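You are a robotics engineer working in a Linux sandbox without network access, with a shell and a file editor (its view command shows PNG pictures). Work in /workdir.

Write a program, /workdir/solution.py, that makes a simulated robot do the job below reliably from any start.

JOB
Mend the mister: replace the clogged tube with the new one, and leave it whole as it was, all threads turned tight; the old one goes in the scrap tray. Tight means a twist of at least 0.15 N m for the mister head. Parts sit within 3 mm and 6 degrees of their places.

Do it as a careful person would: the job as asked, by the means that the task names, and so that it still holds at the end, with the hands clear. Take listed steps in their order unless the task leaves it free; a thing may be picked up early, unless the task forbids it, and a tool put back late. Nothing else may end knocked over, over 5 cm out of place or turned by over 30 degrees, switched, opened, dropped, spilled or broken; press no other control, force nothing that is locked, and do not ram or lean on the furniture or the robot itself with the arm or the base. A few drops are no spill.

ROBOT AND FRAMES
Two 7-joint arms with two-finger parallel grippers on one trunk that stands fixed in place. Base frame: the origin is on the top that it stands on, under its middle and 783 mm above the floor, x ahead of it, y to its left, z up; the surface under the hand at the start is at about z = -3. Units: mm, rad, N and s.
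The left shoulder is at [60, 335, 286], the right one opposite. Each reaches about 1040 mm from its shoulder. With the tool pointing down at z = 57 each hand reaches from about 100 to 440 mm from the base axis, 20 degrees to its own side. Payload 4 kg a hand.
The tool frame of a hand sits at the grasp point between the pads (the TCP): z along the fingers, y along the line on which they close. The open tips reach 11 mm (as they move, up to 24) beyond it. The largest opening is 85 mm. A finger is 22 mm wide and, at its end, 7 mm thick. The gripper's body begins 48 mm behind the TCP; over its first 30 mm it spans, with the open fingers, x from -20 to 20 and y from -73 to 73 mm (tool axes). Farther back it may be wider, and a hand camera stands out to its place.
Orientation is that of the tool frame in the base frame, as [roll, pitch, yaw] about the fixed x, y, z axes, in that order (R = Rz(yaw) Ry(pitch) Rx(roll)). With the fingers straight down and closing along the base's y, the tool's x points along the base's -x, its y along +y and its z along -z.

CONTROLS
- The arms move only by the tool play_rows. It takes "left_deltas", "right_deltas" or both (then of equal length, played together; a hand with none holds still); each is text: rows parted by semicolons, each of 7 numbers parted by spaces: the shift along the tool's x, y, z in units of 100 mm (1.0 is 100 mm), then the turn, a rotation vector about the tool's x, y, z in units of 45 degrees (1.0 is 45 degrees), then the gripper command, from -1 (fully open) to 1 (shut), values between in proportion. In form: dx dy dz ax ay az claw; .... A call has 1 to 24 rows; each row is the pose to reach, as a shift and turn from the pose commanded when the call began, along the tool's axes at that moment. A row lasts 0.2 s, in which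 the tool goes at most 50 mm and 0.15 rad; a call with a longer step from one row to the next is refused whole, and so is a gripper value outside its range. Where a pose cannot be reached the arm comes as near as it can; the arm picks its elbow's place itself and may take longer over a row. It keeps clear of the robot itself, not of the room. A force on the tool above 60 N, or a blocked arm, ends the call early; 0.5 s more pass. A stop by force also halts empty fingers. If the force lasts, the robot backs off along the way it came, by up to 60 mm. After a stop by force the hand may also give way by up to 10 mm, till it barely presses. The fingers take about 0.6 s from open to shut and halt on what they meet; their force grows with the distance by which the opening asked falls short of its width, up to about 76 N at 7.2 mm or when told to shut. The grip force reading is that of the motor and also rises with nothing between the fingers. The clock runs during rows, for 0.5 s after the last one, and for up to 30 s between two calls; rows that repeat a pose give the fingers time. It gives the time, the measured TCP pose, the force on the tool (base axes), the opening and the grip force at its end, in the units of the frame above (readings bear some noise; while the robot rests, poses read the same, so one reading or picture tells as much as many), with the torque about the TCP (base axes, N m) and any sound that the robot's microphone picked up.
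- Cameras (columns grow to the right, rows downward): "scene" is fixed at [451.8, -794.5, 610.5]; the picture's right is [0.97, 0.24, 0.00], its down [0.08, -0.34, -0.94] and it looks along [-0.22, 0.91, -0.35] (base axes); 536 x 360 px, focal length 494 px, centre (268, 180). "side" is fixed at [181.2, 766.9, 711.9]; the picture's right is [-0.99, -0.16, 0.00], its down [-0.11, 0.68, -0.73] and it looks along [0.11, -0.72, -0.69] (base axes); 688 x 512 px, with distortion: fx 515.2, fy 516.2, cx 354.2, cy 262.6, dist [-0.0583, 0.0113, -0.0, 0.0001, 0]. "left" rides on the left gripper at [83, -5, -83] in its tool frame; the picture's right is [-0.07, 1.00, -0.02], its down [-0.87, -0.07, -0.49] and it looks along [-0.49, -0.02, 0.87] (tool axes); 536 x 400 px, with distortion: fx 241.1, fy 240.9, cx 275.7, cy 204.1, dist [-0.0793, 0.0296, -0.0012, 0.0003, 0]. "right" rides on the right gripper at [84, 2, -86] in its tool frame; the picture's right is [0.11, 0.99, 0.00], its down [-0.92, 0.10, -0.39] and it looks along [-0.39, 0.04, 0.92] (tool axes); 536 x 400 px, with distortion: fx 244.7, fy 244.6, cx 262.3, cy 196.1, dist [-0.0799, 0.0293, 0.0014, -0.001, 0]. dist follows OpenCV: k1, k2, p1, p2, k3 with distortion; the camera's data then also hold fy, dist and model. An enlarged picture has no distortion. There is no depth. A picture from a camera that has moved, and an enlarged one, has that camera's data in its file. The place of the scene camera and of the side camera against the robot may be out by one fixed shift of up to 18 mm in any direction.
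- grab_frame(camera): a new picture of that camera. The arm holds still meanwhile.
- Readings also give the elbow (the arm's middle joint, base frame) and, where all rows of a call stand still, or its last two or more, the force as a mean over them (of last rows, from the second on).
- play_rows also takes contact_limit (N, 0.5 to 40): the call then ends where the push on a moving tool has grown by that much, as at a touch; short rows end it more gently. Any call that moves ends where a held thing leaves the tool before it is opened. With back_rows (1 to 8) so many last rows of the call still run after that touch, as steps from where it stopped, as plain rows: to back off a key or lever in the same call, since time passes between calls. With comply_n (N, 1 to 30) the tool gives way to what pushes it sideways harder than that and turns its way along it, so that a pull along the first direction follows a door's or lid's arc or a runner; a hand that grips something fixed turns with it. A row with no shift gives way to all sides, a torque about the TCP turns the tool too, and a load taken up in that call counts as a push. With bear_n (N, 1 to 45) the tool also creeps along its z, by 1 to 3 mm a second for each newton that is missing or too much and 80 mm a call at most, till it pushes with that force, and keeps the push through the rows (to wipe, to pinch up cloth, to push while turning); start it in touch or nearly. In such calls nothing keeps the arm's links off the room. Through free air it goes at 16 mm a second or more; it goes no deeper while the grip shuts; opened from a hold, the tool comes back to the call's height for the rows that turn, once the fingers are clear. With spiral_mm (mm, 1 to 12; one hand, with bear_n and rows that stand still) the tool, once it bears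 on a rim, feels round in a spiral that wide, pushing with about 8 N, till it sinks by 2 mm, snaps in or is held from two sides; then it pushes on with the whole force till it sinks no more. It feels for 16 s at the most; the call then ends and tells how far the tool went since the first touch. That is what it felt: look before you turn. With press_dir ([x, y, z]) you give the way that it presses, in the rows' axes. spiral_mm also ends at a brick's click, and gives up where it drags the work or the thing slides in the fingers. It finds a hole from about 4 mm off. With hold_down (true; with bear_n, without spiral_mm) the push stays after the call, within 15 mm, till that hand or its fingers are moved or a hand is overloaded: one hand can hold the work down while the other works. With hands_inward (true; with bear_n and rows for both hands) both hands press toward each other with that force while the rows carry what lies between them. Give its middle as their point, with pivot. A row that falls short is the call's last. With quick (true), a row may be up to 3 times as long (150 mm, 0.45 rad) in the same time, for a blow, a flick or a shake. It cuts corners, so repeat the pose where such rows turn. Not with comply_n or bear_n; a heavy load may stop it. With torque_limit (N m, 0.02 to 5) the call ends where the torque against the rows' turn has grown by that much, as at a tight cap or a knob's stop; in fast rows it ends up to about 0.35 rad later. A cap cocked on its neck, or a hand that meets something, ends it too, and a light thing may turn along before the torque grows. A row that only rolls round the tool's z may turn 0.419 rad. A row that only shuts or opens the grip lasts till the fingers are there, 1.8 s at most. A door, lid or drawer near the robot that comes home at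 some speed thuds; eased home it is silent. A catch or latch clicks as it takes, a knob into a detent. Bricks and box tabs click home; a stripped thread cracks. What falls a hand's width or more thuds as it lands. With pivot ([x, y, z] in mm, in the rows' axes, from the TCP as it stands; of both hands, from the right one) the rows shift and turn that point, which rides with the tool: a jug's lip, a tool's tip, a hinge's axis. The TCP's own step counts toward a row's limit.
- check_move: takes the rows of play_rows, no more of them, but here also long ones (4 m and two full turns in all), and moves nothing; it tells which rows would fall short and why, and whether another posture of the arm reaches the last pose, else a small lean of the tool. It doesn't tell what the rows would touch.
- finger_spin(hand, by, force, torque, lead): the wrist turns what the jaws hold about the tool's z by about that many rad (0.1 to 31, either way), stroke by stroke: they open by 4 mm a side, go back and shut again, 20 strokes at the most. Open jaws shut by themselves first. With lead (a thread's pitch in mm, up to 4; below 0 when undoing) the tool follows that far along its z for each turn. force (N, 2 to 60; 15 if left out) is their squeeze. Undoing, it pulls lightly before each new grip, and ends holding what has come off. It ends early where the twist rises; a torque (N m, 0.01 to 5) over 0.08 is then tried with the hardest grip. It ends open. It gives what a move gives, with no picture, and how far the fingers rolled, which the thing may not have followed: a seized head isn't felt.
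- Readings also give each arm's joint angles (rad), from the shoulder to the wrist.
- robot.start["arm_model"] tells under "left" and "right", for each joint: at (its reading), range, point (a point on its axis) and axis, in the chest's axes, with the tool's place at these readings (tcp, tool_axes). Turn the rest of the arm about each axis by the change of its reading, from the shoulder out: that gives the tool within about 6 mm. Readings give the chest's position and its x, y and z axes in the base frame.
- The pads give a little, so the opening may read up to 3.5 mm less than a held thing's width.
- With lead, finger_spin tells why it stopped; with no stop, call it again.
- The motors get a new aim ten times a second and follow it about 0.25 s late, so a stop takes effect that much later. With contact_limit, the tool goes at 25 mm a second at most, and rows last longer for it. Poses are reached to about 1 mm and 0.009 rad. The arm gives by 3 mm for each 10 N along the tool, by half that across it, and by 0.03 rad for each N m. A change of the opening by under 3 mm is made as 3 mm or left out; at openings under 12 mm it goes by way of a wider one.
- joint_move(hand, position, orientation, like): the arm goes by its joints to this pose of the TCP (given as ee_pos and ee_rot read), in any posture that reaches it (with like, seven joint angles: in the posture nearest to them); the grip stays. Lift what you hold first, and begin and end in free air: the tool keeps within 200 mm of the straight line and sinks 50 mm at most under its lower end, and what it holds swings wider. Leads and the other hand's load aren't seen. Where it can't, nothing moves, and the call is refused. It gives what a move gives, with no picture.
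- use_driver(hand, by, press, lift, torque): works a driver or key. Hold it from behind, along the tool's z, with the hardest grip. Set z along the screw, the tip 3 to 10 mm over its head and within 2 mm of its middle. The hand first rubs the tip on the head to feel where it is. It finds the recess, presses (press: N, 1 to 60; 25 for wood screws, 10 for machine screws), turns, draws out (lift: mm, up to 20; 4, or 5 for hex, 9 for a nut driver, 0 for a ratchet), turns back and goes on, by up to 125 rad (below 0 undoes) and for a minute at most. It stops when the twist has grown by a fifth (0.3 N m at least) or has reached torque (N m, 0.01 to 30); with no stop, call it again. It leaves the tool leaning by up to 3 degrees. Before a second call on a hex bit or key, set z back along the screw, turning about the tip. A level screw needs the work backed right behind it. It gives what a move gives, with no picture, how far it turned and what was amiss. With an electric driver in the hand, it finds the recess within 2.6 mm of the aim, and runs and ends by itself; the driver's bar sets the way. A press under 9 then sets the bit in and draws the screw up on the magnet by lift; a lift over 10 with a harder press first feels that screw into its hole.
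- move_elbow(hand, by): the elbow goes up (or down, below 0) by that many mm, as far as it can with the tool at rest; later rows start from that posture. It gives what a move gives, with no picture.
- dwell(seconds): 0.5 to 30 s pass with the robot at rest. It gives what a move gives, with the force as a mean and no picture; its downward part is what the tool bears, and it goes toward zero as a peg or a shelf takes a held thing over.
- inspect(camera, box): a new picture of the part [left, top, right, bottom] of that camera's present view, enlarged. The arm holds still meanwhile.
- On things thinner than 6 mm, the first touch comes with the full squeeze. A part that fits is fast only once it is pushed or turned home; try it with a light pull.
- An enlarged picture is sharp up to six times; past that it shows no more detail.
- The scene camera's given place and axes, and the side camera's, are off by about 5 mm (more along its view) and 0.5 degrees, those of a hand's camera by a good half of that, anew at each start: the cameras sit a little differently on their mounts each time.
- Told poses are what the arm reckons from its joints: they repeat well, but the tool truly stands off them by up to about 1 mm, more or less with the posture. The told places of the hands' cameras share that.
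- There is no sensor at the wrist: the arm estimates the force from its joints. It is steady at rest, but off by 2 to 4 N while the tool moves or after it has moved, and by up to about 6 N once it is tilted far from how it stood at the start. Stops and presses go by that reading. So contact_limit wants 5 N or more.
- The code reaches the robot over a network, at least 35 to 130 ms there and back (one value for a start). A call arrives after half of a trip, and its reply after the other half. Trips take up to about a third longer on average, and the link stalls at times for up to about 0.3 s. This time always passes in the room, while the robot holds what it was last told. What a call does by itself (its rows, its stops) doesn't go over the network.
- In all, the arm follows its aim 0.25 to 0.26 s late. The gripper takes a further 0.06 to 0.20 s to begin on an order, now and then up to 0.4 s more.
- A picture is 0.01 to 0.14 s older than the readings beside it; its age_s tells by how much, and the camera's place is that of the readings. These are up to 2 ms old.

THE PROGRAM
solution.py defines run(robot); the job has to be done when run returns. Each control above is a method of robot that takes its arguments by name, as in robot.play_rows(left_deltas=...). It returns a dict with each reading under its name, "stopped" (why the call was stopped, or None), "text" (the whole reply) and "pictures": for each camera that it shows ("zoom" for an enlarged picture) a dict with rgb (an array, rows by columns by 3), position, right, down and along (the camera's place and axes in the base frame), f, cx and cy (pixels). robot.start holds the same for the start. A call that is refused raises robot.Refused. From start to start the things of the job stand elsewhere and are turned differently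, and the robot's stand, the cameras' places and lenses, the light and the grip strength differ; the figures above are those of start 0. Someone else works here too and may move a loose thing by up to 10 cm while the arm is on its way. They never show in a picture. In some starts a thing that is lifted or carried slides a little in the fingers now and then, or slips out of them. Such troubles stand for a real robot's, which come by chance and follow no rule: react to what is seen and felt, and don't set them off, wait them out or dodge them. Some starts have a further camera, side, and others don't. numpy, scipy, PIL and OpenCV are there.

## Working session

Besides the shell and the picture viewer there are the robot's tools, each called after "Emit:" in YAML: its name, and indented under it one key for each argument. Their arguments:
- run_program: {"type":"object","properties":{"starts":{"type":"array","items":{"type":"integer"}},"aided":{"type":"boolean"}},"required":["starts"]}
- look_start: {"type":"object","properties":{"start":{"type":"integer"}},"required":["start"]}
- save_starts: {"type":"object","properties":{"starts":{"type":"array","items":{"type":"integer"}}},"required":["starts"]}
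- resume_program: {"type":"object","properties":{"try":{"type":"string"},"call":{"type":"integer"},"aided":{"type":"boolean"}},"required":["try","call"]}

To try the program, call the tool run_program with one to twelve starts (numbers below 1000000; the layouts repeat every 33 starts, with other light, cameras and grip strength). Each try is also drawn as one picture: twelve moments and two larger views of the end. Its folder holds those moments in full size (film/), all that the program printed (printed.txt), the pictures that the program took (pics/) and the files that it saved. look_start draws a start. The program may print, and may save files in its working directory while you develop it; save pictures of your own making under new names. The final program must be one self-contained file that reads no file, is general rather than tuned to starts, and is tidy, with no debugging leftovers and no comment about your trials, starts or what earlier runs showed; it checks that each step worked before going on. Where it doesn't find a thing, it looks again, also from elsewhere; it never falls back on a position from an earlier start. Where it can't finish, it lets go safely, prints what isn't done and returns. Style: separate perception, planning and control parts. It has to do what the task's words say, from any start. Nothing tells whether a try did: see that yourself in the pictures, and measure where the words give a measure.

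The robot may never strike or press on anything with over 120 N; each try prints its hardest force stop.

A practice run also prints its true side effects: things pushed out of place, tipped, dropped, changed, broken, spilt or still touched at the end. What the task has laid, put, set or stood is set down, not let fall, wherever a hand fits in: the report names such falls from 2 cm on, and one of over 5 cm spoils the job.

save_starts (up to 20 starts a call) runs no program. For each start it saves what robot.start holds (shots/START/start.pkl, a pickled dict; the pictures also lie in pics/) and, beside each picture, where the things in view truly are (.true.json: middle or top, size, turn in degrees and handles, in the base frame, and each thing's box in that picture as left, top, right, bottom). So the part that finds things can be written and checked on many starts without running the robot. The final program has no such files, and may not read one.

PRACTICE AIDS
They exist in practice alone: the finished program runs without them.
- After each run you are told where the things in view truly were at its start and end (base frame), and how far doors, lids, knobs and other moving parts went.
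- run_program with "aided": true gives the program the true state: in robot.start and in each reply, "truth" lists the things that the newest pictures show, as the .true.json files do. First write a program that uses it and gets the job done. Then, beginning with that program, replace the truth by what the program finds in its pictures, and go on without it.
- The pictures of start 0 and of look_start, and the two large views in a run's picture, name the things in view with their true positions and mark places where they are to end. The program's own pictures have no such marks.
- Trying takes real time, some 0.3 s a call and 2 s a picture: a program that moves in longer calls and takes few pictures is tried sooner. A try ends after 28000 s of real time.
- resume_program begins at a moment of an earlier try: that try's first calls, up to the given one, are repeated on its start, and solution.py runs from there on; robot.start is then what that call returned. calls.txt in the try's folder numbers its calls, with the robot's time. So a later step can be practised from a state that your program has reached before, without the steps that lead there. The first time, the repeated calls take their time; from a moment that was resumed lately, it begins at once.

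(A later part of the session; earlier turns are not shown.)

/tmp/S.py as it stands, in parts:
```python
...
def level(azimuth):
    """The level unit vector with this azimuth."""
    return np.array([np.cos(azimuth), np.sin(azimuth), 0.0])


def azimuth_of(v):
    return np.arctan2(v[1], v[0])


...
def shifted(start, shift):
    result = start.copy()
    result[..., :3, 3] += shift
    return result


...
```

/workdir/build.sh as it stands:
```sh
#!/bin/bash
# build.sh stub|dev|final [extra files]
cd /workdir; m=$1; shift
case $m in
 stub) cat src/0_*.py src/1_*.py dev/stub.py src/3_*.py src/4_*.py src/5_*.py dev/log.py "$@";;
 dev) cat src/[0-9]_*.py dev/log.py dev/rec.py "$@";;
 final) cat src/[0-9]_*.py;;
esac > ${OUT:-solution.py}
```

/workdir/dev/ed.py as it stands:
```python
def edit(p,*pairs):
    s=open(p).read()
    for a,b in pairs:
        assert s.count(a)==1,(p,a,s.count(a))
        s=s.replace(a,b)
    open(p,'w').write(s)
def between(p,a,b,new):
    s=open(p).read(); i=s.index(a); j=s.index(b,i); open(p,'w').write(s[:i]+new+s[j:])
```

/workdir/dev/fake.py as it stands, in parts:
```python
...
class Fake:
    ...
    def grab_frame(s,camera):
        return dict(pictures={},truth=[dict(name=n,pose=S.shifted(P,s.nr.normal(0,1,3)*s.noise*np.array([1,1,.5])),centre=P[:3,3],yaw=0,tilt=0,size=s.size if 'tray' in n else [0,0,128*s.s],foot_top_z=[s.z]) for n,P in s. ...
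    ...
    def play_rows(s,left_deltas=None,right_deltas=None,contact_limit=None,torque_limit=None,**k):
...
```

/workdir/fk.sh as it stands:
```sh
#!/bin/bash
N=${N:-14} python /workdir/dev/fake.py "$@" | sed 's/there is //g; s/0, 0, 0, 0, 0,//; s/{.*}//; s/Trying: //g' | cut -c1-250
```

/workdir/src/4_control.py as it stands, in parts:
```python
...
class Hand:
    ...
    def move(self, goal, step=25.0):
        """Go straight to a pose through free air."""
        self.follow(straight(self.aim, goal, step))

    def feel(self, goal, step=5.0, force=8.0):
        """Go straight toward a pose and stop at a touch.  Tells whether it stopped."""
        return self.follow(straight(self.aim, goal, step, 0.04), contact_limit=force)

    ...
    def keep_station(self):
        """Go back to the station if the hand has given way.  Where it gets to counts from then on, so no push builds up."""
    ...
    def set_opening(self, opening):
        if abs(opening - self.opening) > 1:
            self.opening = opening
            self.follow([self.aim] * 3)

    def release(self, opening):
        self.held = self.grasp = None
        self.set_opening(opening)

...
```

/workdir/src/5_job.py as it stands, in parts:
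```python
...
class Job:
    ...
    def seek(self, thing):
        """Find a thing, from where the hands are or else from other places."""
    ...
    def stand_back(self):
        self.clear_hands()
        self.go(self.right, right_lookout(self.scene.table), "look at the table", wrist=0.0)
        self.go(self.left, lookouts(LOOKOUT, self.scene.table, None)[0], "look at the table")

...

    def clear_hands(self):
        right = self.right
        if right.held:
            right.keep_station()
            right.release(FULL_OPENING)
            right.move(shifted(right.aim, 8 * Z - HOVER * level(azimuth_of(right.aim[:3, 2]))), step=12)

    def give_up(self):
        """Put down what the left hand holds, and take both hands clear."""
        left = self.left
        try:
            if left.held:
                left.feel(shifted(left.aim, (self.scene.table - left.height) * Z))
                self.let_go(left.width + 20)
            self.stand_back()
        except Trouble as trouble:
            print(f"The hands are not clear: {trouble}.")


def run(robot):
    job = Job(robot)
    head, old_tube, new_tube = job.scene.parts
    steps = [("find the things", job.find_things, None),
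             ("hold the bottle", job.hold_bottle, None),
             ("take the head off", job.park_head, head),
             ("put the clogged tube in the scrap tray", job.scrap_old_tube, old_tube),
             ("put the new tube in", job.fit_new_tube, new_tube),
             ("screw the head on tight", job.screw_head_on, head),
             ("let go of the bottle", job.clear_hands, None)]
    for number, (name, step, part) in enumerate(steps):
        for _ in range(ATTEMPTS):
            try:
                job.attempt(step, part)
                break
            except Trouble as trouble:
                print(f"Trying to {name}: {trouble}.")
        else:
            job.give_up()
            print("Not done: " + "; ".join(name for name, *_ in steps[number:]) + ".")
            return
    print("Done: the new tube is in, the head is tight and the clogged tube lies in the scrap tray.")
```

```bash
cd /workdir; cat > solution.py <<'EOF'
import cv2, numpy as np
def run(robot):
    def see(tag,r):
        p=robot.grab_frame(camera='right'); t=[t for t in p['truth'] if t['name']=='mister bottle'][0]
        print(tag,r.get('right_ee_pos'),r.get('right_grip_width'),r.get('right_gripper_force'),r.get('right_contact_force'),t['centre'],t['tilt'],t['yaw'])
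    see('held',robot.start)
    see('down',robot.play_rows(right_deltas=';'.join(f'{-0.0097*k} 0 {0.0024*k} 0 0 0 1' for k in range(1,7)),contact_limit=6))
    for w in (58,62,66,75,85):
        c=1-2*w/85; see('open%d'%w,robot.play_rows(right_deltas=';'.join([f'0 0 0 0 0 0 {c}']*2)))
EOF
```

```text
(no output)
```

Emit:
resume_program:
  try: "025_start4043"
  call: 260
  aided: true

```text
start 4043: the program ran to its end; ended at 576 s after 13 calls; force stops 0; side effects: the hand isn't clear of ms bottle; picture: runs/027_start4043/film.png
truly, at the start (base frame, mm): mister bottle middle [299.0, 72.0, 58.0], turned 151.0 degrees; new tube middle [379.0, 151.0, 69.0], turned 168.0 degrees; mister head middle [311.0, 65.0, 138.0], turned 151.0 degrees; scrap top [282.0, 256.0, -1.0], turned -99.0 degrees; scrap tray middle [282.0, 256.0, 10.0], turned -99.0 degrees; tube holder middle [379.0, 151.0, 37.0], turned -94.0 degrees; iron rest middle [278.0, -183.0, 8.0], turned -98.0 degrees; white napkin middle [584.0, 92.0, -5.0], its own corners [[418.0, 292.0, -5.0], [391.0, -54.0, -5.0], [732.0, -94.0, -4.0], [760.0, 252.0, -4.0]], 100% lying open; lint roller middle [535.0, 557.0, 138.0], turned -31.0 degrees
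truly, at the end (base frame, mm): mister bottle middle [298.0, 72.0, 58.0], turned 164.0 degrees; mister head middle [284.0, 75.0, 138.0], turned -16.0 degrees; clogged tube middle [289.0, 265.0, 9.0], turned 174.0 degrees; scrap top [282.0, 256.0, -1.0], turned -99.0 degrees; tube holder middle [379.0, 151.0, 37.0], turned -94.0 degrees; scrap tray middle [282.0, 256.0, 10.0], turned -99.0 degrees; iron rest middle [278.0, -183.0, 8.0], turned -98.0 degrees; white napkin middle [584.0, 92.0, -5.0], its own corners [[418.0, 292.0, -5.0], [391.0, -54.0, -5.0], [732.0, -94.0, -4.0], [760.0, 252.0, -4.0]], 100% lying open
held [298.2, 66.4, 68.4] 55.2 49.8 [-0.8, -2.2, -5.9] [299.0, 72.0, 60.0] 0 165.0
down [298.2, 66.4, 66.9] 55.2 49.5 [-1.5, -2.4, -5.0] [299.0, 72.0, 58.0] 0 165.0
open58 [298.2, 66.5, 66.8] 58.0 0.1 [-1.8, -2.6, -4.2] [298.0, 72.0, 58.0] 0 164.0
open62 [298.2, 66.5, 67.0] 62.0 0.1 [-2.1, -2.6, -4.2] [298.0, 72.0, 58.0] 0 164.0
open66 [298.2, 66.5, 67.0] 66.0 0.0 [-1.7, -2.6, -4.3] [298.0, 72.0, 58.0] 0 164.0
open75 [298.2, 66.5, 66.9] 75.2 0.2 [-1.8, -2.6, -4.4] [298.0, 72.0, 58.0] 0 164.0
open85 [298.2, 66.5, 66.9] 85.2 0.0 [-1.9, -2.6, -4.3] [298.0, 72.0, 58.0] 0 164.0
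```

```bash
cd /workdir; python - <<'EOF'
import sys; sys.path.insert(0,'dev')
from ed import *
between('src/5_job.py','    def clear_hands(self):','    def give_up(self):','''    def release_bottle(self):
        """Stand the bottle firmly on the table, ease the right hand open and draw it back."""
        right = self.right
        if right.held:
            right.keep_station()
            right.feel(shifted(right.aim, -5 * Z), step=0.8, force=6)
            right.release(right.width + 6)
            right.set_opening(FULL_OPENING)
            right.move(shifted(right.aim, 8 * Z - HOVER * level(azimuth_of(right.aim[:3, 2]))), step=12)

    def leave_mister(self):
        self.release_bottle()
        self.seek(self.scene.bottle)

''')
edit('src/5_job.py',("        self.clear_hands()\n","        self.release_bottle()\n"),
 ('("let go of the bottle", job.clear_hands, None)','("leave the mister standing", job.leave_mister, None)'))
EOF
./fk.sh "[0,2]"; ./build.sh dev; grep -c clear_hands solution.py
```

```text
2 runs 0 with trouble 0 failed
t [372.  372.5 372.9 373. ]; cpu [ 9.   9.5  9.9 10. ]; swings [15.  18.5 21.3 22. ]; drop [11.  14.5 17.3 18. ]; Counter()
0
```

Emit:
run_program:
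  starts: [4026,4028,4041,4042,4045,4046,4047,4049,4050,4051,4052,4055]

```text
start 4026: the program ran to its end; ended at 422 s after 217 calls; force stops 0; side effects: none; picture: runs/028_start4026/film.png
truly, at the start (base frame, mm): mister bottle middle [310.0, 133.0, 66.0], turned 161.0 degrees; new tube middle [378.0, 269.0, 78.0], turned -28.0 degrees; mister head middle [295.0, 134.0, 154.0], turned -5.0 degrees; scrap top [297.0, 335.0, 1.0], turned -116.0 degrees; iron rest middle [287.0, -99.0, 11.0], turned -99.0 degrees; tube holder middle [378.0, 268.0, 43.0], turned -114.0 degrees; white napkin middle [600.0, 168.0, -2.0], its own corners [[439.0, 373.0, -2.0], [403.0, 28.0, -2.0], [743.0, -21.0, -1.0], [779.0, 324.0, -2.0]], 100% lying open; cream shawl middle [547.0, -329.0, 82.0], its own corners [[452.0, -156.0, 80.0], [400.0, -461.0, 81.0], [405.0, -460.0, 86.0], [456.0, -159.0, 86.0]], 28% lying open; scrap tray middle [297.0, 335.0, 13.0], turned -116.0 degrees; peg basket middle [665.0, 696.0, 576.0], turned -99.0 degrees; maroon wrap middle [522.0, -343.0, 63.0], its own corners [[438.0, -154.0, 58.0], [379.0, -509.0, 59.0], [385.0, -504.0, 64.0], [442.0, -157.0, 63.0]], 29% lying open; green scarf middle [517.0, -339.0, 50.0], its own corners [[432.0, -152.0, 46.0], [375.0, -493.0, 47.0], [381.0, -492.0, 49.0], [437.0, -155.0, 49.0]], 28% lying open
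truly, at the end (base frame, mm): mister bottle middle [309.0, 134.0, 66.0], turned 165.0 degrees; new tube middle [308.0, 134.0, 82.0], turned -44.0 degrees; mister head middle [295.0, 139.0, 152.0], turned -19.0 degrees; clogged tube middle [307.0, 335.0, 12.0], turned 159.0 degrees; scrap top [297.0, 335.0, 1.0], turned -116.0 degrees; iron rest middle [287.0, -99.0, 11.0], turned -99.0 degrees; tube holder middle [378.0, 268.0, 43.0], turned -114.0 degrees; scrap tray middle [297.0, 335.0, 13.0], turned -116.0 degrees; white napkin middle [600.0, 168.0, -2.0], its own corners [[439.0, 373.0, -2.0], [403.0, 28.0, -2.0], [743.0, -21.0, -1.0], [779.0, 324.0, -2.0]], 100% lying open
Done: the new tube is in, the head is tight and the clogged tube lies in the scrap tray.

start 4028: the program ran to its end; ended at 386 s after 193 calls; force stops 0; side effects: none; picture: runs/028_start4028/film.png
truly, at the start (base frame, mm): mister bottle middle [312.0, 206.0, 63.0], turned -137.0 degrees; new tube middle [275.0, 397.0, 74.0], turned -55.0 degrees; mister head middle [312.0, 192.0, 146.0], turned 89.0 degrees; scrap top [202.0, 367.0, 3.0], turned -86.0 degrees; lint roller middle [358.0, 704.0, 142.0], turned -69.0 degrees; tube holder middle [275.0, 397.0, 42.0], turned -71.0 degrees; iron rest middle [301.0, -48.0, 12.0], turned -84.0 degrees; scrap tray middle [202.0, 367.0, 15.0], turned -86.0 degrees; laundry detergent middle [585.0, 796.0, 259.0], turned -139.0 degrees
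truly, at the end (base frame, mm): mister bottle middle [312.0, 206.0, 63.0], turned -135.0 degrees; new tube middle [312.0, 205.0, 78.0], turned -106.0 degrees; mister head middle [308.0, 219.0, 144.0], turned -74.0 degrees; clogged tube middle [210.0, 377.0, 13.0], turned -172.0 degrees; scrap top [202.0, 367.0, 3.0], turned -86.0 degrees; iron rest middle [301.0, -48.0, 12.0], turned -84.0 degrees; scrap tray middle [202.0, 367.0, 15.0], turned -86.0 degrees; tube holder middle [275.0, 397.0, 42.0], turned -71.0 degrees; white napkin middle [535.0, 290.0, 0.0], its own corners [[327.0, 447.0, 0.0], [380.0, 105.0, 0.0], [721.0, 144.0, 1.0], [668.0, 487.0, 0.0]], 100% lying open; green scarf middle [585.0, -221.0, 52.0], its own corners [[454.0, -62.0, 49.0], [487.0, -406.0, 50.0], [492.0, -403.0, 52.0], [460.0, -63.0, 51.0]], 28% lying open
Done: the new tube is in, the head is tight and the clogged tube lies in the scrap tray.

start 4041: the program ran to its end; ended at 453 s after 232 calls; force stops 0; side effects: none; picture: runs/028_start4041/film.png
truly, at the start (base frame, mm): mister bottle middle [280.0, 70.0, 58.0], turned -154.0 degrees; new tube middle [292.0, 201.0, 69.0], turned 23.0 degrees; mister head middle [268.0, 76.0, 138.0], turned -26.0 degrees; scrap top [212.0, 307.0, 0.0], turned -88.0 degrees; tube holder middle [292.0, 201.0, 37.0], turned -110.0 degrees; lint roller middle [407.0, 606.0, 141.0], turned -75.0 degrees; lid middle [634.0, 591.0, 380.0], turned -109.0 degrees; white napkin middle [543.0, 152.0, -4.0], its own corners [[368.0, 345.0, -4.0], [356.0, -2.0, -4.0], [699.0, -27.0, -3.0], [711.0, 320.0, -3.0]], 100% lying open; iron rest middle [262.0, -151.0, 8.0], turned -89.0 degrees; scrap tray middle [212.0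, 307.0, 12.0], turned -88.0 degrees
truly, at the end (base frame, mm): mister bottle middle [281.0, 68.0, 58.0], turned -160.0 degrees; new tube middle [281.0, 69.0, 73.0], turned 76.0 degrees; mister head middle [290.0, 78.0, 137.0], turned -135.0 degrees; clogged tube middle [211.0, 311.0, 10.0], turned -168.0 degrees; scrap top [212.0, 307.0, 0.0], turned -88.0 degrees; iron rest middle [262.0, -151.0, 8.0], turned -89.0 degrees; tube holder middle [293.0, 201.0, 37.0], turned -110.0 degrees; white napkin middle [543.0, 152.0, -4.0], its own corners [[368.0, 345.0, -4.0], [356.0, -2.0, -4.0], [699.0, -27.0, -3.0], [711.0, 320.0, -3.0]], 100% lying open; scrap tray middle [212.0, 307.0, 12.0], turned -88.0 degrees; green scarf middle [496.0, -360.0, 48.0], its own corners [[398.0, -180.0, 45.0], [366.0, -524.0, 46.0], [371.0, -522.0, 48.0], [403.0, -182.0, 47.0]], 28% lying open; maroon wrap middle [501.0, -363.0, 61.0], its own corners [[404.0, -181.0, 56.0], [371.0, -540.0, 57.0], [376.0, -533.0, 62.0], [408.0, -183.0, 62.0]], 29% lying open; cream shawl middle [525.0, -348.0, 81.0], its own corners [[418.0, -182.0, 78.0], [388.0, -490.0, 79.0], [393.0, -488.0, 85.0], [423.0, -185.0, 84.0]], 28% lying open; striped towel middle [515.0, -363.0, 34.0], its own corners [[403.0, -175.0, 30.0], [371.0, -528.0, 31.0], [376.0, -528.0, 36.0], [409.0, -177.0, 35.0]], 27% lying open; navy towel middle [528.0, -354.0, 9.0], its own corners [[419.0, -169.0, 6.0], [389.0, -513.0, 6.0], [394.0, -514.0, 13.0], [424.0, -172.0, 13.0]], 28% lying open
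Trying to put the clogged tube in the scrap tray: the clogged tube slipped out of the fingers.
Done: the new tube is in, the head is tight and the clogged tube lies in the scrap tray.

start 4042: the program ran to its end; ended at 539 s after 270 calls; force stops 0; side effects: none; picture: runs/028_start4042/film.png
truly, at the start (base frame, mm): mister bottle middle [366.0, 131.0, 62.0], turned -176.0 degrees; new tube middle [348.0, 202.0, 74.0], turned -76.0 degrees; mister head middle [374.0, 143.0, 149.0], turned -123.0 degrees; scrap top [237.0, 279.0, -3.0], turned -92.0 degrees; lint roller middle [427.0, 621.0, 138.0], turned -65.0 degrees; tube holder middle [348.0, 202.0, 40.0], turned -96.0 degrees; scrap tray middle [237.0, 279.0, 8.0], turned -92.0 degrees; laundry detergent middle [595.0, 616.0, 253.0], turned -45.0 degrees; iron rest middle [356.0, -176.0, 6.0], turned -93.0 degrees
truly, at the end (base frame, mm): mister bottle middle [367.0, 131.0, 62.0], turned -175.0 degrees; new tube middle [367.0, 130.0, 79.0], turned -92.0 degrees; mister head middle [361.0, 145.0, 149.0], turned -69.0 degrees; clogged tube middle [239.0, 285.0, 8.0], turned -179.0 degrees; scrap top [237.0, 279.0, -3.0], turned -92.0 degrees; tube holder middle [348.0, 202.0, 40.0], turned -96.0 degrees; iron rest middle [356.0, -176.0, 6.0], turned -93.0 degrees; white napkin middle [574.0, 166.0, -6.0], its own corners [[382.0, 342.0, -5.0], [403.0, -4.0, -6.0], [746.0, 3.0, -5.0], [726.0, 349.0, -5.0]], 100% lying open; scrap tray middle [237.0, 279.0, 8.0], turned -92.0 degrees
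Trying to screw the head on tight: there is no room to grip the mister head.
Done: the new tube is in, the head is tight and the clogged tube lies in the scrap tray.

start 4045: the program ran to its end; ended at 503 s after 233 calls; force stops 0; side effects: none; picture: runs/028_start4045/film.png
truly, at the start (base frame, mm): mister bottle middle [301.0, 110.0, 62.0], turned 179.0 degrees; new tube middle [280.0, 357.0, 73.0], turned 75.0 degrees; mister head middle [288.0, 114.0, 143.0], turned -17.0 degrees; scrap top [192.0, 357.0, 3.0], turned -94.0 degrees; iron rest middle [275.0, -78.0, 12.0], turned -90.0 degrees; lint roller middle [477.0, 731.0, 141.0], turned -130.0 degrees; laundry detergent middle [605.0, 705.0, 258.0], turned -112.0 degrees; tube holder middle [280.0, 357.0, 41.0], turned -101.0 degrees; peg basket middle [519.0, 767.0, 580.0], turned -90.0 degrees; cream shawl middle [570.0, -262.0, 84.0], its own corners [[447.0, -108.0, 82.0], [446.0, -417.0, 82.0], [451.0, -415.0, 88.0], [452.0, -110.0, 88.0]], 28% lying open; maroon wrap middle [547.0, -281.0, 64.0], its own corners [[433.0, -108.0, 60.0], [433.0, -468.0, 61.0], [438.0, -461.0, 65.0], [438.0, -110.0, 65.0]], 29% lying open; white napkin middle [540.0, 236.0, -1.0], its own corners [[348.0, 412.0, 0.0], [369.0, 66.0, -1.0], [712.0, 73.0, 0.0], [692.0, 419.0, 0.0]], 100% lying open; green scarf middle [542.0, -278.0, 51.0], its own corners [[427.0, -107.0, 48.0], [427.0, -453.0, 49.0], [432.0, -450.0, 51.0], [432.0, -109.0, 50.0]], 28% lying open; striped towel middle [561.0, -279.0, 37.0], its own corners [[432.0, -102.0, 33.0], [433.0, -456.0, 34.0], [438.0, -456.0, 40.0], [438.0, -104.0, 39.0]], 27% lying open; navy towel middle [573.0, -269.0, 13.0], its own corners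 [[447.0, -95.0, 9.0], [449.0, -439.0, 9.0], [454.0, -440.0, 16.0], [453.0, -97.0, 16.0]], 28% lying open; scrap tray middle [192.0, 357.0, 15.0], turned -94.0 degrees
truly, at the end (base frame, mm): mister bottle middle [302.0, 108.0, 62.0], turned 165.0 degrees; new tube middle [302.0, 108.0, 77.0], turned 80.0 degrees; mister head middle [289.0, 111.0, 141.0], turned -9.0 degrees; clogged tube middle [191.0, 370.0, 13.0], turned -178.0 degrees; scrap top [192.0, 357.0, 3.0], turned -94.0 degrees; iron rest middle [275.0, -78.0, 12.0], turned -90.0 degrees; tube holder middle [280.0, 357.0, 41.0], turned -101.0 degrees; white napkin middle [540.0, 236.0, 0.0], its own corners [[348.0, 412.0, 0.0], [369.0, 66.0, -1.0], [712.0, 73.0, 0.0], [692.0, 419.0, 0.0]], 100% lying open; scrap tray middle [192.0, 357.0, 15.0], turned -94.0 degrees; green scarf middle [542.0, -278.0, 51.0], its own corners [[427.0, -107.0, 48.0], [427.0, -453.0, 49.0], [432.0, -450.0, 51.0], [432.0, -109.0, 50.0]], 28% lying open; maroon wrap middle [547.0, -281.0, 64.0], its own corners [[433.0, -108.0, 60.0], [433.0, -468.0, 61.0], [438.0, -461.0, 65.0], [438.0, -110.0, 65.0]], 29% lying open; cream shawl middle [570.0, -262.0, 84.0], its own corners [[447.0, -108.0, 82.0], [446.0, -417.0, 82.0], [451.0, -415.0, 88.0], [452.0, -110.0, 88.0]], 28% lying open; striped towel middle [561.0, -279.0, 37.0], its own corners [[432.0, -102.0, 33.0], [433.0, -456.0, 34.0], [438.0, -456.0, 40.0], [438.0, -104.0, 39.0]], 27% lying open; navy towel middle [573.0, -269.0, 13.0], its own corners [[447.0, -95.0, 9.0], [449.0, -439.0, 9.0], [454.0, -440.0, 16.0], [453.0, -97.0, 16.0]], 28% lying open
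Done: the new tube is in, the head is tight and the clogged tube lies in the scrap tray.

start 4046: the program ran to its end; ended at 426 s after 220 calls; force stops 0; side effects: none; picture: runs/028_start4046/film.png
truly, at the start (base frame, mm): mister bottle middle [256.0, 4.0, 58.0], turned 169.0 degrees; new tube middle [354.0, 153.0, 70.0], turned -79.0 degrees; mister head middle [270.0, 1.0, 139.0], turned 169.0 degrees; scrap top [235.0, 269.0, -2.0], turned -94.0 degrees; tube holder middle [354.0, 153.0, 37.0], turned -79.0 degrees; iron rest middle [256.0, -174.0, 7.0], turned -97.0 degrees; lid middle [675.0, 562.0, 379.0], turned -67.0 degrees; white napkin middle [557.0, 106.0, -5.0], its own corners [[388.0, 304.0, -5.0], [367.0, -42.0, -5.0], [708.0, -77.0, -4.0], [731.0, 269.0, -5.0]], 100% lying open; scrap tray middle [235.0, 269.0, 9.0], turned -94.0 degrees; lint roller middle [501.0, 641.0, 139.0], turned -76.0 degrees; peg basket middle [601.0, 636.0, 573.0], turned -97.0 degrees
truly, at the end (base frame, mm): mister bottle middle [255.0, 2.0, 58.0], turned 173.0 degrees; new tube middle [255.0, 2.0, 74.0], turned -97.0 degrees; mister head middle [250.0, 16.0, 139.0], turned -68.0 degrees; clogged tube middle [248.0, 277.0, 8.0], turned 177.0 degrees; scrap top [235.0, 269.0, -2.0], turned -94.0 degrees; iron rest middle [256.0, -174.0, 7.0], turned -97.0 degrees; tube holder middle [354.0, 153.0, 37.0], turned -79.0 degrees; scrap tray middle [235.0, 269.0, 9.0], turned -94.0 degrees; white napkin middle [557.0, 106.0, -5.0], its own corners [[388.0, 304.0, -5.0], [367.0, -42.0, -5.0], [708.0, -77.0, -4.0], [731.0, 269.0, -5.0]], 100% lying open; green scarf middle [496.0, -404.0, 47.0], its own corners [[403.0, -221.0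, 43.0], [361.0, -564.0, 44.0], [367.0, -562.0, 46.0], [408.0, -223.0, 46.0]], 28% lying open; maroon wrap middle [501.0, -408.0, 60.0], its own corners [[409.0, -222.0, 55.0], [366.0, -580.0, 56.0], [371.0, -574.0, 61.0], [413.0, -225.0, 60.0]], 29% lying open; cream shawl middle [526.0, -392.0, 79.0], its own corners [[423.0, -224.0, 77.0], [384.0, -531.0, 78.0], [390.0, -529.0, 83.0], [428.0, -227.0, 83.0]], 28% lying open; striped towel middle [515.0, -408.0, 32.0], its own corners [[409.0, -216.0, 28.0], [367.0, -568.0, 29.0], [372.0, -569.0, 35.0], [414.0, -219.0, 34.0]], 27% lying open; navy towel middle [528.0, -399.0, 8.0], its own corners [[425.0, -211.0, 5.0], [384.0, -553.0, 4.0], [390.0, -555.0, 11.0], [430.0, -214.0, 12.0]], 28% lying open
Done: the new tube is in, the head is tight and the clogged tube lies in the scrap tray.

start 4047: the program ran to its end; ended at 510 s after 242 calls; force stops 0; side effects: none; picture: runs/028_start4047/film.png
truly, at the start (base frame, mm): mister bottle middle [281.0, 67.0, 61.0], turned 180.0 degrees; new tube middle [313.0, 213.0, 74.0], turned -168.0 degrees; mister head middle [292.0, 77.0, 148.0], turned -137.0 degrees; scrap top [203.0, 306.0, -3.0], turned -79.0 degrees; lid middle [546.0, 706.0, 378.0], turned -89.0 degrees; laundry detergent middle [546.0, 706.0, 253.0], turned -89.0 degrees; lint roller middle [396.0, 737.0, 135.0], turned -99.0 degrees; tube holder middle [313.0, 213.0, 39.0], turned -55.0 degrees; iron rest middle [314.0, -114.0, 7.0], turned -84.0 degrees; white napkin middle [543.0, 226.0, -6.0], its own corners [[333.0, 381.0, -6.0], [391.0, 38.0, -6.0], [732.0, 83.0, -5.0], [675.0, 425.0, -5.0]], 100% lying open; scrap tray middle [203.0, 306.0, 8.0], turned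 -79.0 degrees
truly, at the end (base frame, mm): mister bottle middle [282.0, 68.0, 61.0], turned 171.0 degrees; new tube middle [282.0, 68.0, 78.0], turned 163.0 degrees; mister head middle [270.0, 58.0, 147.0], turned 41.0 degrees; clogged tube middle [211.0, 314.0, 8.0], turned -167.0 degrees; scrap top [203.0, 306.0, -3.0], turned -79.0 degrees; iron rest middle [314.0, -114.0, 7.0], turned -84.0 degrees; tube holder middle [313.0, 213.0, 39.0], turned -55.0 degrees; scrap tray middle [203.0, 306.0, 8.0], turned -79.0 degrees; white napkin middle [543.0, 226.0, -6.0], its own corners [[333.0, 381.0, -6.0], [391.0, 38.0, -6.0], [732.0, 83.0, -5.0], [675.0, 425.0, -5.0]], 100% lying open; green scarf middle [600.0, -284.0, 46.0], its own corners [[468.0, -127.0, 43.0], [505.0, -470.0, 44.0], [510.0, -468.0, 46.0], [473.0, -128.0, 45.0]], 28% lying open; maroon wrap middle [606.0, -287.0, 59.0], its own corners [[474.0, -127.0, 55.0], [513.0, -485.0, 55.0], [517.0, -478.0, 60.0], [478.0, -129.0, 60.0]], 29% lying open; cream shawl middle [626.0, -266.0, 79.0], its own corners [[488.0, -126.0, 76.0], [520.0, -433.0, 77.0], [524.0, -430.0, 83.0], [493.0, -127.0, 82.0]], 28% lying open; striped towel middle [619.0, -284.0, 32.0], its own corners [[472.0, -121.0, 28.0], [511.0, -473.0, 29.0], [516.0, -473.0, 34.0], [478.0, -123.0, 34.0]], 27% lying open; navy towel middle [630.0, -272.0, 7.0], its own corners [[486.0, -113.0, 4.0], [525.0, -455.0, 4.0], [530.0, -455.0, 11.0], [492.0, -114.0, 11.0]], 28% lying open
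Done: the new tube is in, the head is tight and the clogged tube lies in the scrap tray.

start 4049: the program ran to its end; ended at 526 s after 254 calls; force stops 0; side effects: none; picture: runs/028_start4049/film.png
truly, at the start (base frame, mm): mister bottle middle [246.0, 37.0, 64.0], turned -169.0 degrees; new tube middle [309.0, 211.0, 76.0], turned 160.0 degrees; mister head middle [231.0, 36.0, 149.0], turned 1.0 degrees; scrap top [207.0, 279.0, 2.0], turned -76.0 degrees; tube holder middle [309.0, 211.0, 42.0], turned -93.0 degrees; scrap tray middle [207.0, 279.0, 13.0], turned -76.0 degrees; lint roller middle [425.0, 662.0, 143.0], turned -108.0 degrees; iron rest middle [266.0, -151.0, 11.0], turned -89.0 degrees
truly, at the end (base frame, mm): mister bottle middle [247.0, 37.0, 64.0], turned -160.0 degrees; new tube middle [248.0, 37.0, 80.0], turned 127.0 degrees; mister head middle [235.0, 46.0, 148.0], turned -36.0 degrees; clogged tube middle [199.0, 289.0, 12.0], turned 3.0 degrees; scrap top [207.0, 279.0, 2.0], turned -76.0 degrees; iron rest middle [266.0, -151.0, 11.0], turned -89.0 degrees; tube holder middle [309.0, 211.0, 42.0], turned -93.0 degrees; scrap tray middle [207.0, 279.0, 13.0], turned -76.0 degrees; white napkin middle [526.0, 167.0, -2.0], its own corners [[332.0, 340.0, -2.0], [358.0, -6.0, -2.0], [701.0, 6.0, -1.0], [676.0, 353.0, -1.0]], 100% lying open; green scarf middle [535.0, -347.0, 50.0], its own corners [[418.0, -178.0, 47.0], [423.0, -523.0, 48.0], [428.0, -521.0, 50.0], [423.0, -179.0, 49.0]], 28% lying open; maroon wrap middle [540.0, -349.0, 63.0], its own corners [[424.0, -178.0, 58.0], [429.0, -539.0, 59.0], [434.0, -532.0, 64.0], [429.0, -180.0, 64.0]], 29% lying open; cream shawl middle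 [563.0, -331.0, 83.0], its own corners [[438.0, -178.0, 80.0], [441.0, -487.0, 81.0], [446.0, -485.0, 87.0], [443.0, -180.0, 86.0]], 28% lying open; striped towel middle [554.0, -348.0, 36.0], its own corners [[423.0, -172.0, 32.0], [429.0, -526.0, 33.0], [434.0, -527.0, 38.0], [428.0, -174.0, 37.0]], 27% lying open; navy towel middle [566.0, -337.0, 11.0], its own corners [[438.0, -165.0, 8.0], [444.0, -510.0, 8.0], [450.0, -510.0, 15.0], [443.0, -167.0, 15.0]], 28% lying open
Done: the new tube is in, the head is tight and the clogged tube lies in the scrap tray.

start 4050: the program ran to its end; ended at 418 s after 224 calls; force stops 0; side effects: none; picture: runs/028_start4050/film.png
truly, at the start (base frame, mm): mister bottle middle [269.0, 129.0, 67.0], turned -178.0 degrees; new tube middle [272.0, 330.0, 79.0], turned -25.0 degrees; mister head middle [279.0, 140.0, 153.0], turned -134.0 degrees; scrap top [182.0, 330.0, 4.0], turned -103.0 degrees; peg basket middle [514.0, 728.0, 586.0], turned -92.0 degrees; laundry detergent middle [638.0, 594.0, 259.0], turned -85.0 degrees; iron rest middle [245.0, -112.0, 12.0], turned -95.0 degrees; tube holder middle [272.0, 330.0, 45.0], turned -116.0 degrees; white napkin middle [515.0, 197.0, 0.0], its own corners [[330.0, 380.0, 0.0], [337.0, 33.0, 0.0], [681.0, 27.0, 1.0], [674.0, 374.0, 1.0]], 100% lying open; lint roller middle [435.0, 737.0, 143.0], turned -53.0 degrees
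truly, at the end (base frame, mm): mister bottle middle [268.0, 130.0, 67.0], turned 177.0 degrees; new tube middle [269.0, 131.0, 84.0], turned -86.0 degrees; mister head middle [268.0, 145.0, 153.0], turned -87.0 degrees; clogged tube middle [177.0, 340.0, 14.0], turned 175.0 degrees; scrap top [182.0, 330.0, 4.0], turned -103.0 degrees; iron rest middle [245.0, -112.0, 12.0], turned -95.0 degrees; tube holder middle [271.0, 330.0, 45.0], turned -116.0 degrees; white napkin middle [515.0, 197.0, 0.0], its own corners [[330.0, 380.0, 0.0], [337.0, 33.0, 0.0], [681.0, 27.0, 1.0], [674.0, 374.0, 1.0]], 100% lying open; scrap tray middle [182.0, 330.0, 15.0], turned -103.0 degrees; green scarf middle [497.0, -317.0, 52.0], its own corners [[389.0, -142.0, 49.0], [376.0, -487.0, 50.0], [381.0, -485.0, 52.0], [394.0, -144.0, 51.0]], 28% lying open; cream shawl middle [525.0, -303.0, 85.0], its own corners [[409.0, -144.0, 82.0], [396.0, -452.0, 83.0], [401.0, -451.0, 89.0], [414.0, -146.0, 88.0]], 28% lying open; maroon wrap middle [502.0, -320.0, 65.0], its own corners [[395.0, -143.0, 61.0], [381.0, -503.0, 61.0], [387.0, -497.0, 66.0], [399.0, -145.0, 66.0]], 29% lying open
Trying to screw the head on tight: the mister head does not go onto the neck.
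Done: the new tube is in, the head is tight and the clogged tube lies in the scrap tray.

start 4051: the program ran to its end; ended at 489 s after 226 calls; force stops 0; side effects: none; picture: runs/028_start4051/film.png
truly, at the start (base frame, mm): mister bottle middle [305.0, 81.0, 58.0], turned -179.0 degrees; new tube middle [332.0, 197.0, 69.0], turned -147.0 degrees; mister head middle [305.0, 94.0, 135.0], turned -92.0 degrees; scrap top [245.0, 258.0, 2.0], turned -96.0 degrees; tube holder middle [332.0, 197.0, 38.0], turned -103.0 degrees; iron rest middle [278.0, -198.0, 11.0], turned -103.0 degrees; white napkin middle [564.0, 98.0, -1.0], its own corners [[396.0, 298.0, -1.0], [371.0, -48.0, -1.0], [713.0, -86.0, 0.0], [738.0, 260.0, -1.0]], 100% lying open; lint roller middle [533.0, 568.0, 144.0], turned -124.0 degrees; scrap tray middle [245.0, 258.0, 14.0], turned -96.0 degrees; laundry detergent middle [663.0, 489.0, 258.0], turned -55.0 degrees; peg basket middle [612.0, 628.0, 584.0], turned -97.0 degrees
truly, at the end (base frame, mm): mister bottle middle [304.0, 81.0, 58.0], turned -173.0 degrees; new tube middle [304.0, 81.0, 73.0], turned -155.0 degrees; mister head middle [309.0, 93.0, 134.0], turned -115.0 degrees; clogged tube middle [245.0, 277.0, 12.0], turned 178.0 degrees; scrap top [245.0, 258.0, 2.0], turned -96.0 degrees; tube holder middle [333.0, 197.0, 38.0], turned -103.0 degrees; iron rest middle [278.0, -198.0, 11.0], turned -103.0 degrees; scrap tray middle [245.0, 258.0, 14.0], turned -96.0 degrees; white napkin middle [564.0, 98.0, -1.0], its own corners [[396.0, 298.0, -1.0], [371.0, -48.0, -1.0], [713.0, -86.0, 0.0], [738.0, 260.0, -1.0]], 100% lying open
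Trying to screw the head on tight: the fingers missed the mister head.
Done: the new tube is in, the head is tight and the clogged tube lies in the scrap tray.

start 4052: the program ran to its end; ended at 493 s after 243 calls; force stops 0; side effects: none; picture: runs/028_start4052/film.png
truly, at the start (base frame, mm): mister bottle middle [295.0, 83.0, 62.0], turned 163.0 degrees; new tube middle [326.0, 287.0, 74.0], turned -50.0 degrees; mister head middle [309.0, 90.0, 149.0], turned -154.0 degrees; scrap top [205.0, 309.0, -2.0], turned -83.0 degrees; tube holder middle [326.0, 287.0, 40.0], turned -106.0 degrees; iron rest middle [314.0, -118.0, 7.0], turned -85.0 degrees; lint roller middle [358.0, 674.0, 138.0], turned -84.0 degrees; scrap tray middle [205.0, 309.0, 9.0], turned -83.0 degrees; white napkin middle [552.0, 217.0, -5.0], its own corners [[346.0, 376.0, -5.0], [396.0, 33.0, -5.0], [737.0, 68.0, -4.0], [689.0, 412.0, -5.0]], 100% lying open
truly, at the end (base frame, mm): mister bottle middle [294.0, 81.0, 62.0], turned 165.0 degrees; new tube middle [294.0, 82.0, 79.0], turned -90.0 degrees; mister head middle [280.0, 83.0, 148.0], turned -7.0 degrees; clogged tube middle [219.0, 312.0, 9.0], turned -177.0 degrees; scrap top [205.0, 309.0, -2.0], turned -83.0 degrees; iron rest middle [314.0, -118.0, 7.0], turned -85.0 degrees; tube holder middle [326.0, 287.0, 40.0], turned -106.0 degrees; scrap tray middle [205.0, 309.0, 9.0], turned -83.0 degrees; white napkin middle [552.0, 217.0, -5.0], its own corners [[346.0, 376.0, -5.0], [396.0, 33.0, -5.0], [737.0, 68.0, -4.0], [689.0, 412.0, -5.0]], 100% lying open; green scarf middle [596.0, -295.0, 47.0], its own corners [[467.0, -135.0, 44.0], [496.0, -479.0, 45.0], [501.0, -476.0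, 47.0], [473.0, -136.0, 46.0]], 28% lying open; maroon wrap middle [601.0, -297.0, 60.0], its own corners [[473.0, -134.0, 55.0], [503.0, -494.0, 56.0], [508.0, -487.0, 61.0], [478.0, -136.0, 60.0]], 29% lying open; cream shawl middle [622.0, -278.0, 79.0], its own corners [[488.0, -134.0, 77.0], [512.0, -442.0, 78.0], [517.0, -439.0, 83.0], [493.0, -135.0, 83.0]], 28% lying open; striped towel middle [615.0, -295.0, 33.0], its own corners [[472.0, -129.0, 28.0], [502.0, -482.0, 29.0], [507.0, -482.0, 35.0], [478.0, -130.0, 34.0]], 27% lying open
Done: the new tube is in, the head is tight and the clogged tube lies in the scrap tray.

start 4055: the program ran to its end; ended at 429 s after 210 calls; force stops 0; side effects: none; picture: runs/028_start4055/film.png
truly, at the start (base frame, mm): mister bottle middle [272.0, 80.0, 60.0], turned 175.0 degrees; new tube middle [339.0, 266.0, 71.0], turned 121.0 degrees; mister head middle [271.0, 67.0, 139.0], turned 85.0 degrees; scrap top [233.0, 270.0, 3.0], turned -98.0 degrees; tube holder middle [339.0, 266.0, 40.0], turned -84.0 degrees; scrap tray middle [233.0, 270.0, 13.0], turned -98.0 degrees; lint roller middle [411.0, 670.0, 142.0], turned -90.0 degrees; iron rest middle [283.0, -147.0, 13.0], turned -92.0 degrees; white napkin middle [558.0, 158.0, 0.0], its own corners [[372.0, 341.0, 0.0], [381.0, -6.0, -1.0], [725.0, -11.0, 0.0], [716.0, 336.0, 0.0]], 100% lying open
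truly, at the end (base frame, mm): mister bottle middle [272.0, 83.0, 60.0], turned 170.0 degrees; new tube middle [272.0, 83.0, 75.0], turned 82.0 degrees; mister head middle [279.0, 94.0, 137.0], turned -120.0 degrees; clogged tube middle [249.0, 275.0, 12.0], turned 175.0 degrees; scrap top [233.0, 270.0, 3.0], turned -98.0 degrees; iron rest middle [283.0, -147.0, 13.0], turned -92.0 degrees; tube holder middle [339.0, 266.0, 40.0], turned -84.0 degrees; scrap tray middle [233.0, 270.0, 13.0], turned -98.0 degrees; white napkin middle [558.0, 158.0, 0.0], its own corners [[372.0, 341.0, 0.0], [381.0, -6.0, -1.0], [725.0, -11.0, 0.0], [716.0, 336.0, 0.0]], 100% lying open
Done: the new tube is in, the head is tight and the clogged tube lies in the scrap tray.
```

```bash
cd /workdir && ls && ls src dev && cat build.sh && wc -l src/* && ls runs 2>/dev/null | tail
```

```text
build.sh
dev
fk.sh
lg.sh
mont.py
pics
runs
shots
solution.py
src
start0
tab.py
dev:
askew.py
base.py
drop.py
e1.py
e2.py
e3.py
e4.py
e5.py
e6.py
e7.py
e8.py
ed.py
fake.py
feas.py
kin.py
log.py
margins.py
mkresume.py
pv.py
rd.py
rec.py
replay.py
src_v1
stub.py
sum.py
vis.py
why.py
why2.py
whylay.py
yaw.py

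src:
0_geometry.py
1_shapes.py
2_perception.py
3_planning.py
4_control.py
5_job.py
#!/bin/bash
# build.sh stub|dev|final [extra files]
cd /workdir; m=$1; shift
case $m in
 stub) cat src/0_*.py src/1_*.py dev/stub.py src/3_*.py src/4_*.py src/5_*.py dev/log.py "$@";;
 dev) cat src/[0-9]_*.py dev/log.py dev/rec.py "$@";;
 final) cat src/[0-9]_*.py;;
esac > ${OUT:-solution.py}
  113 src/0_geometry.py
  231 src/1_shapes.py
  406 src/2_perception.py
  458 src/3_planning.py
  169 src/4_control.py
  372 src/5_job.py
 1749 total
028_start4041
028_start4042
028_start4045
028_start4046
028_start4047
028_start4049
028_start4050
028_start4051
028_start4052
028_start4055
```

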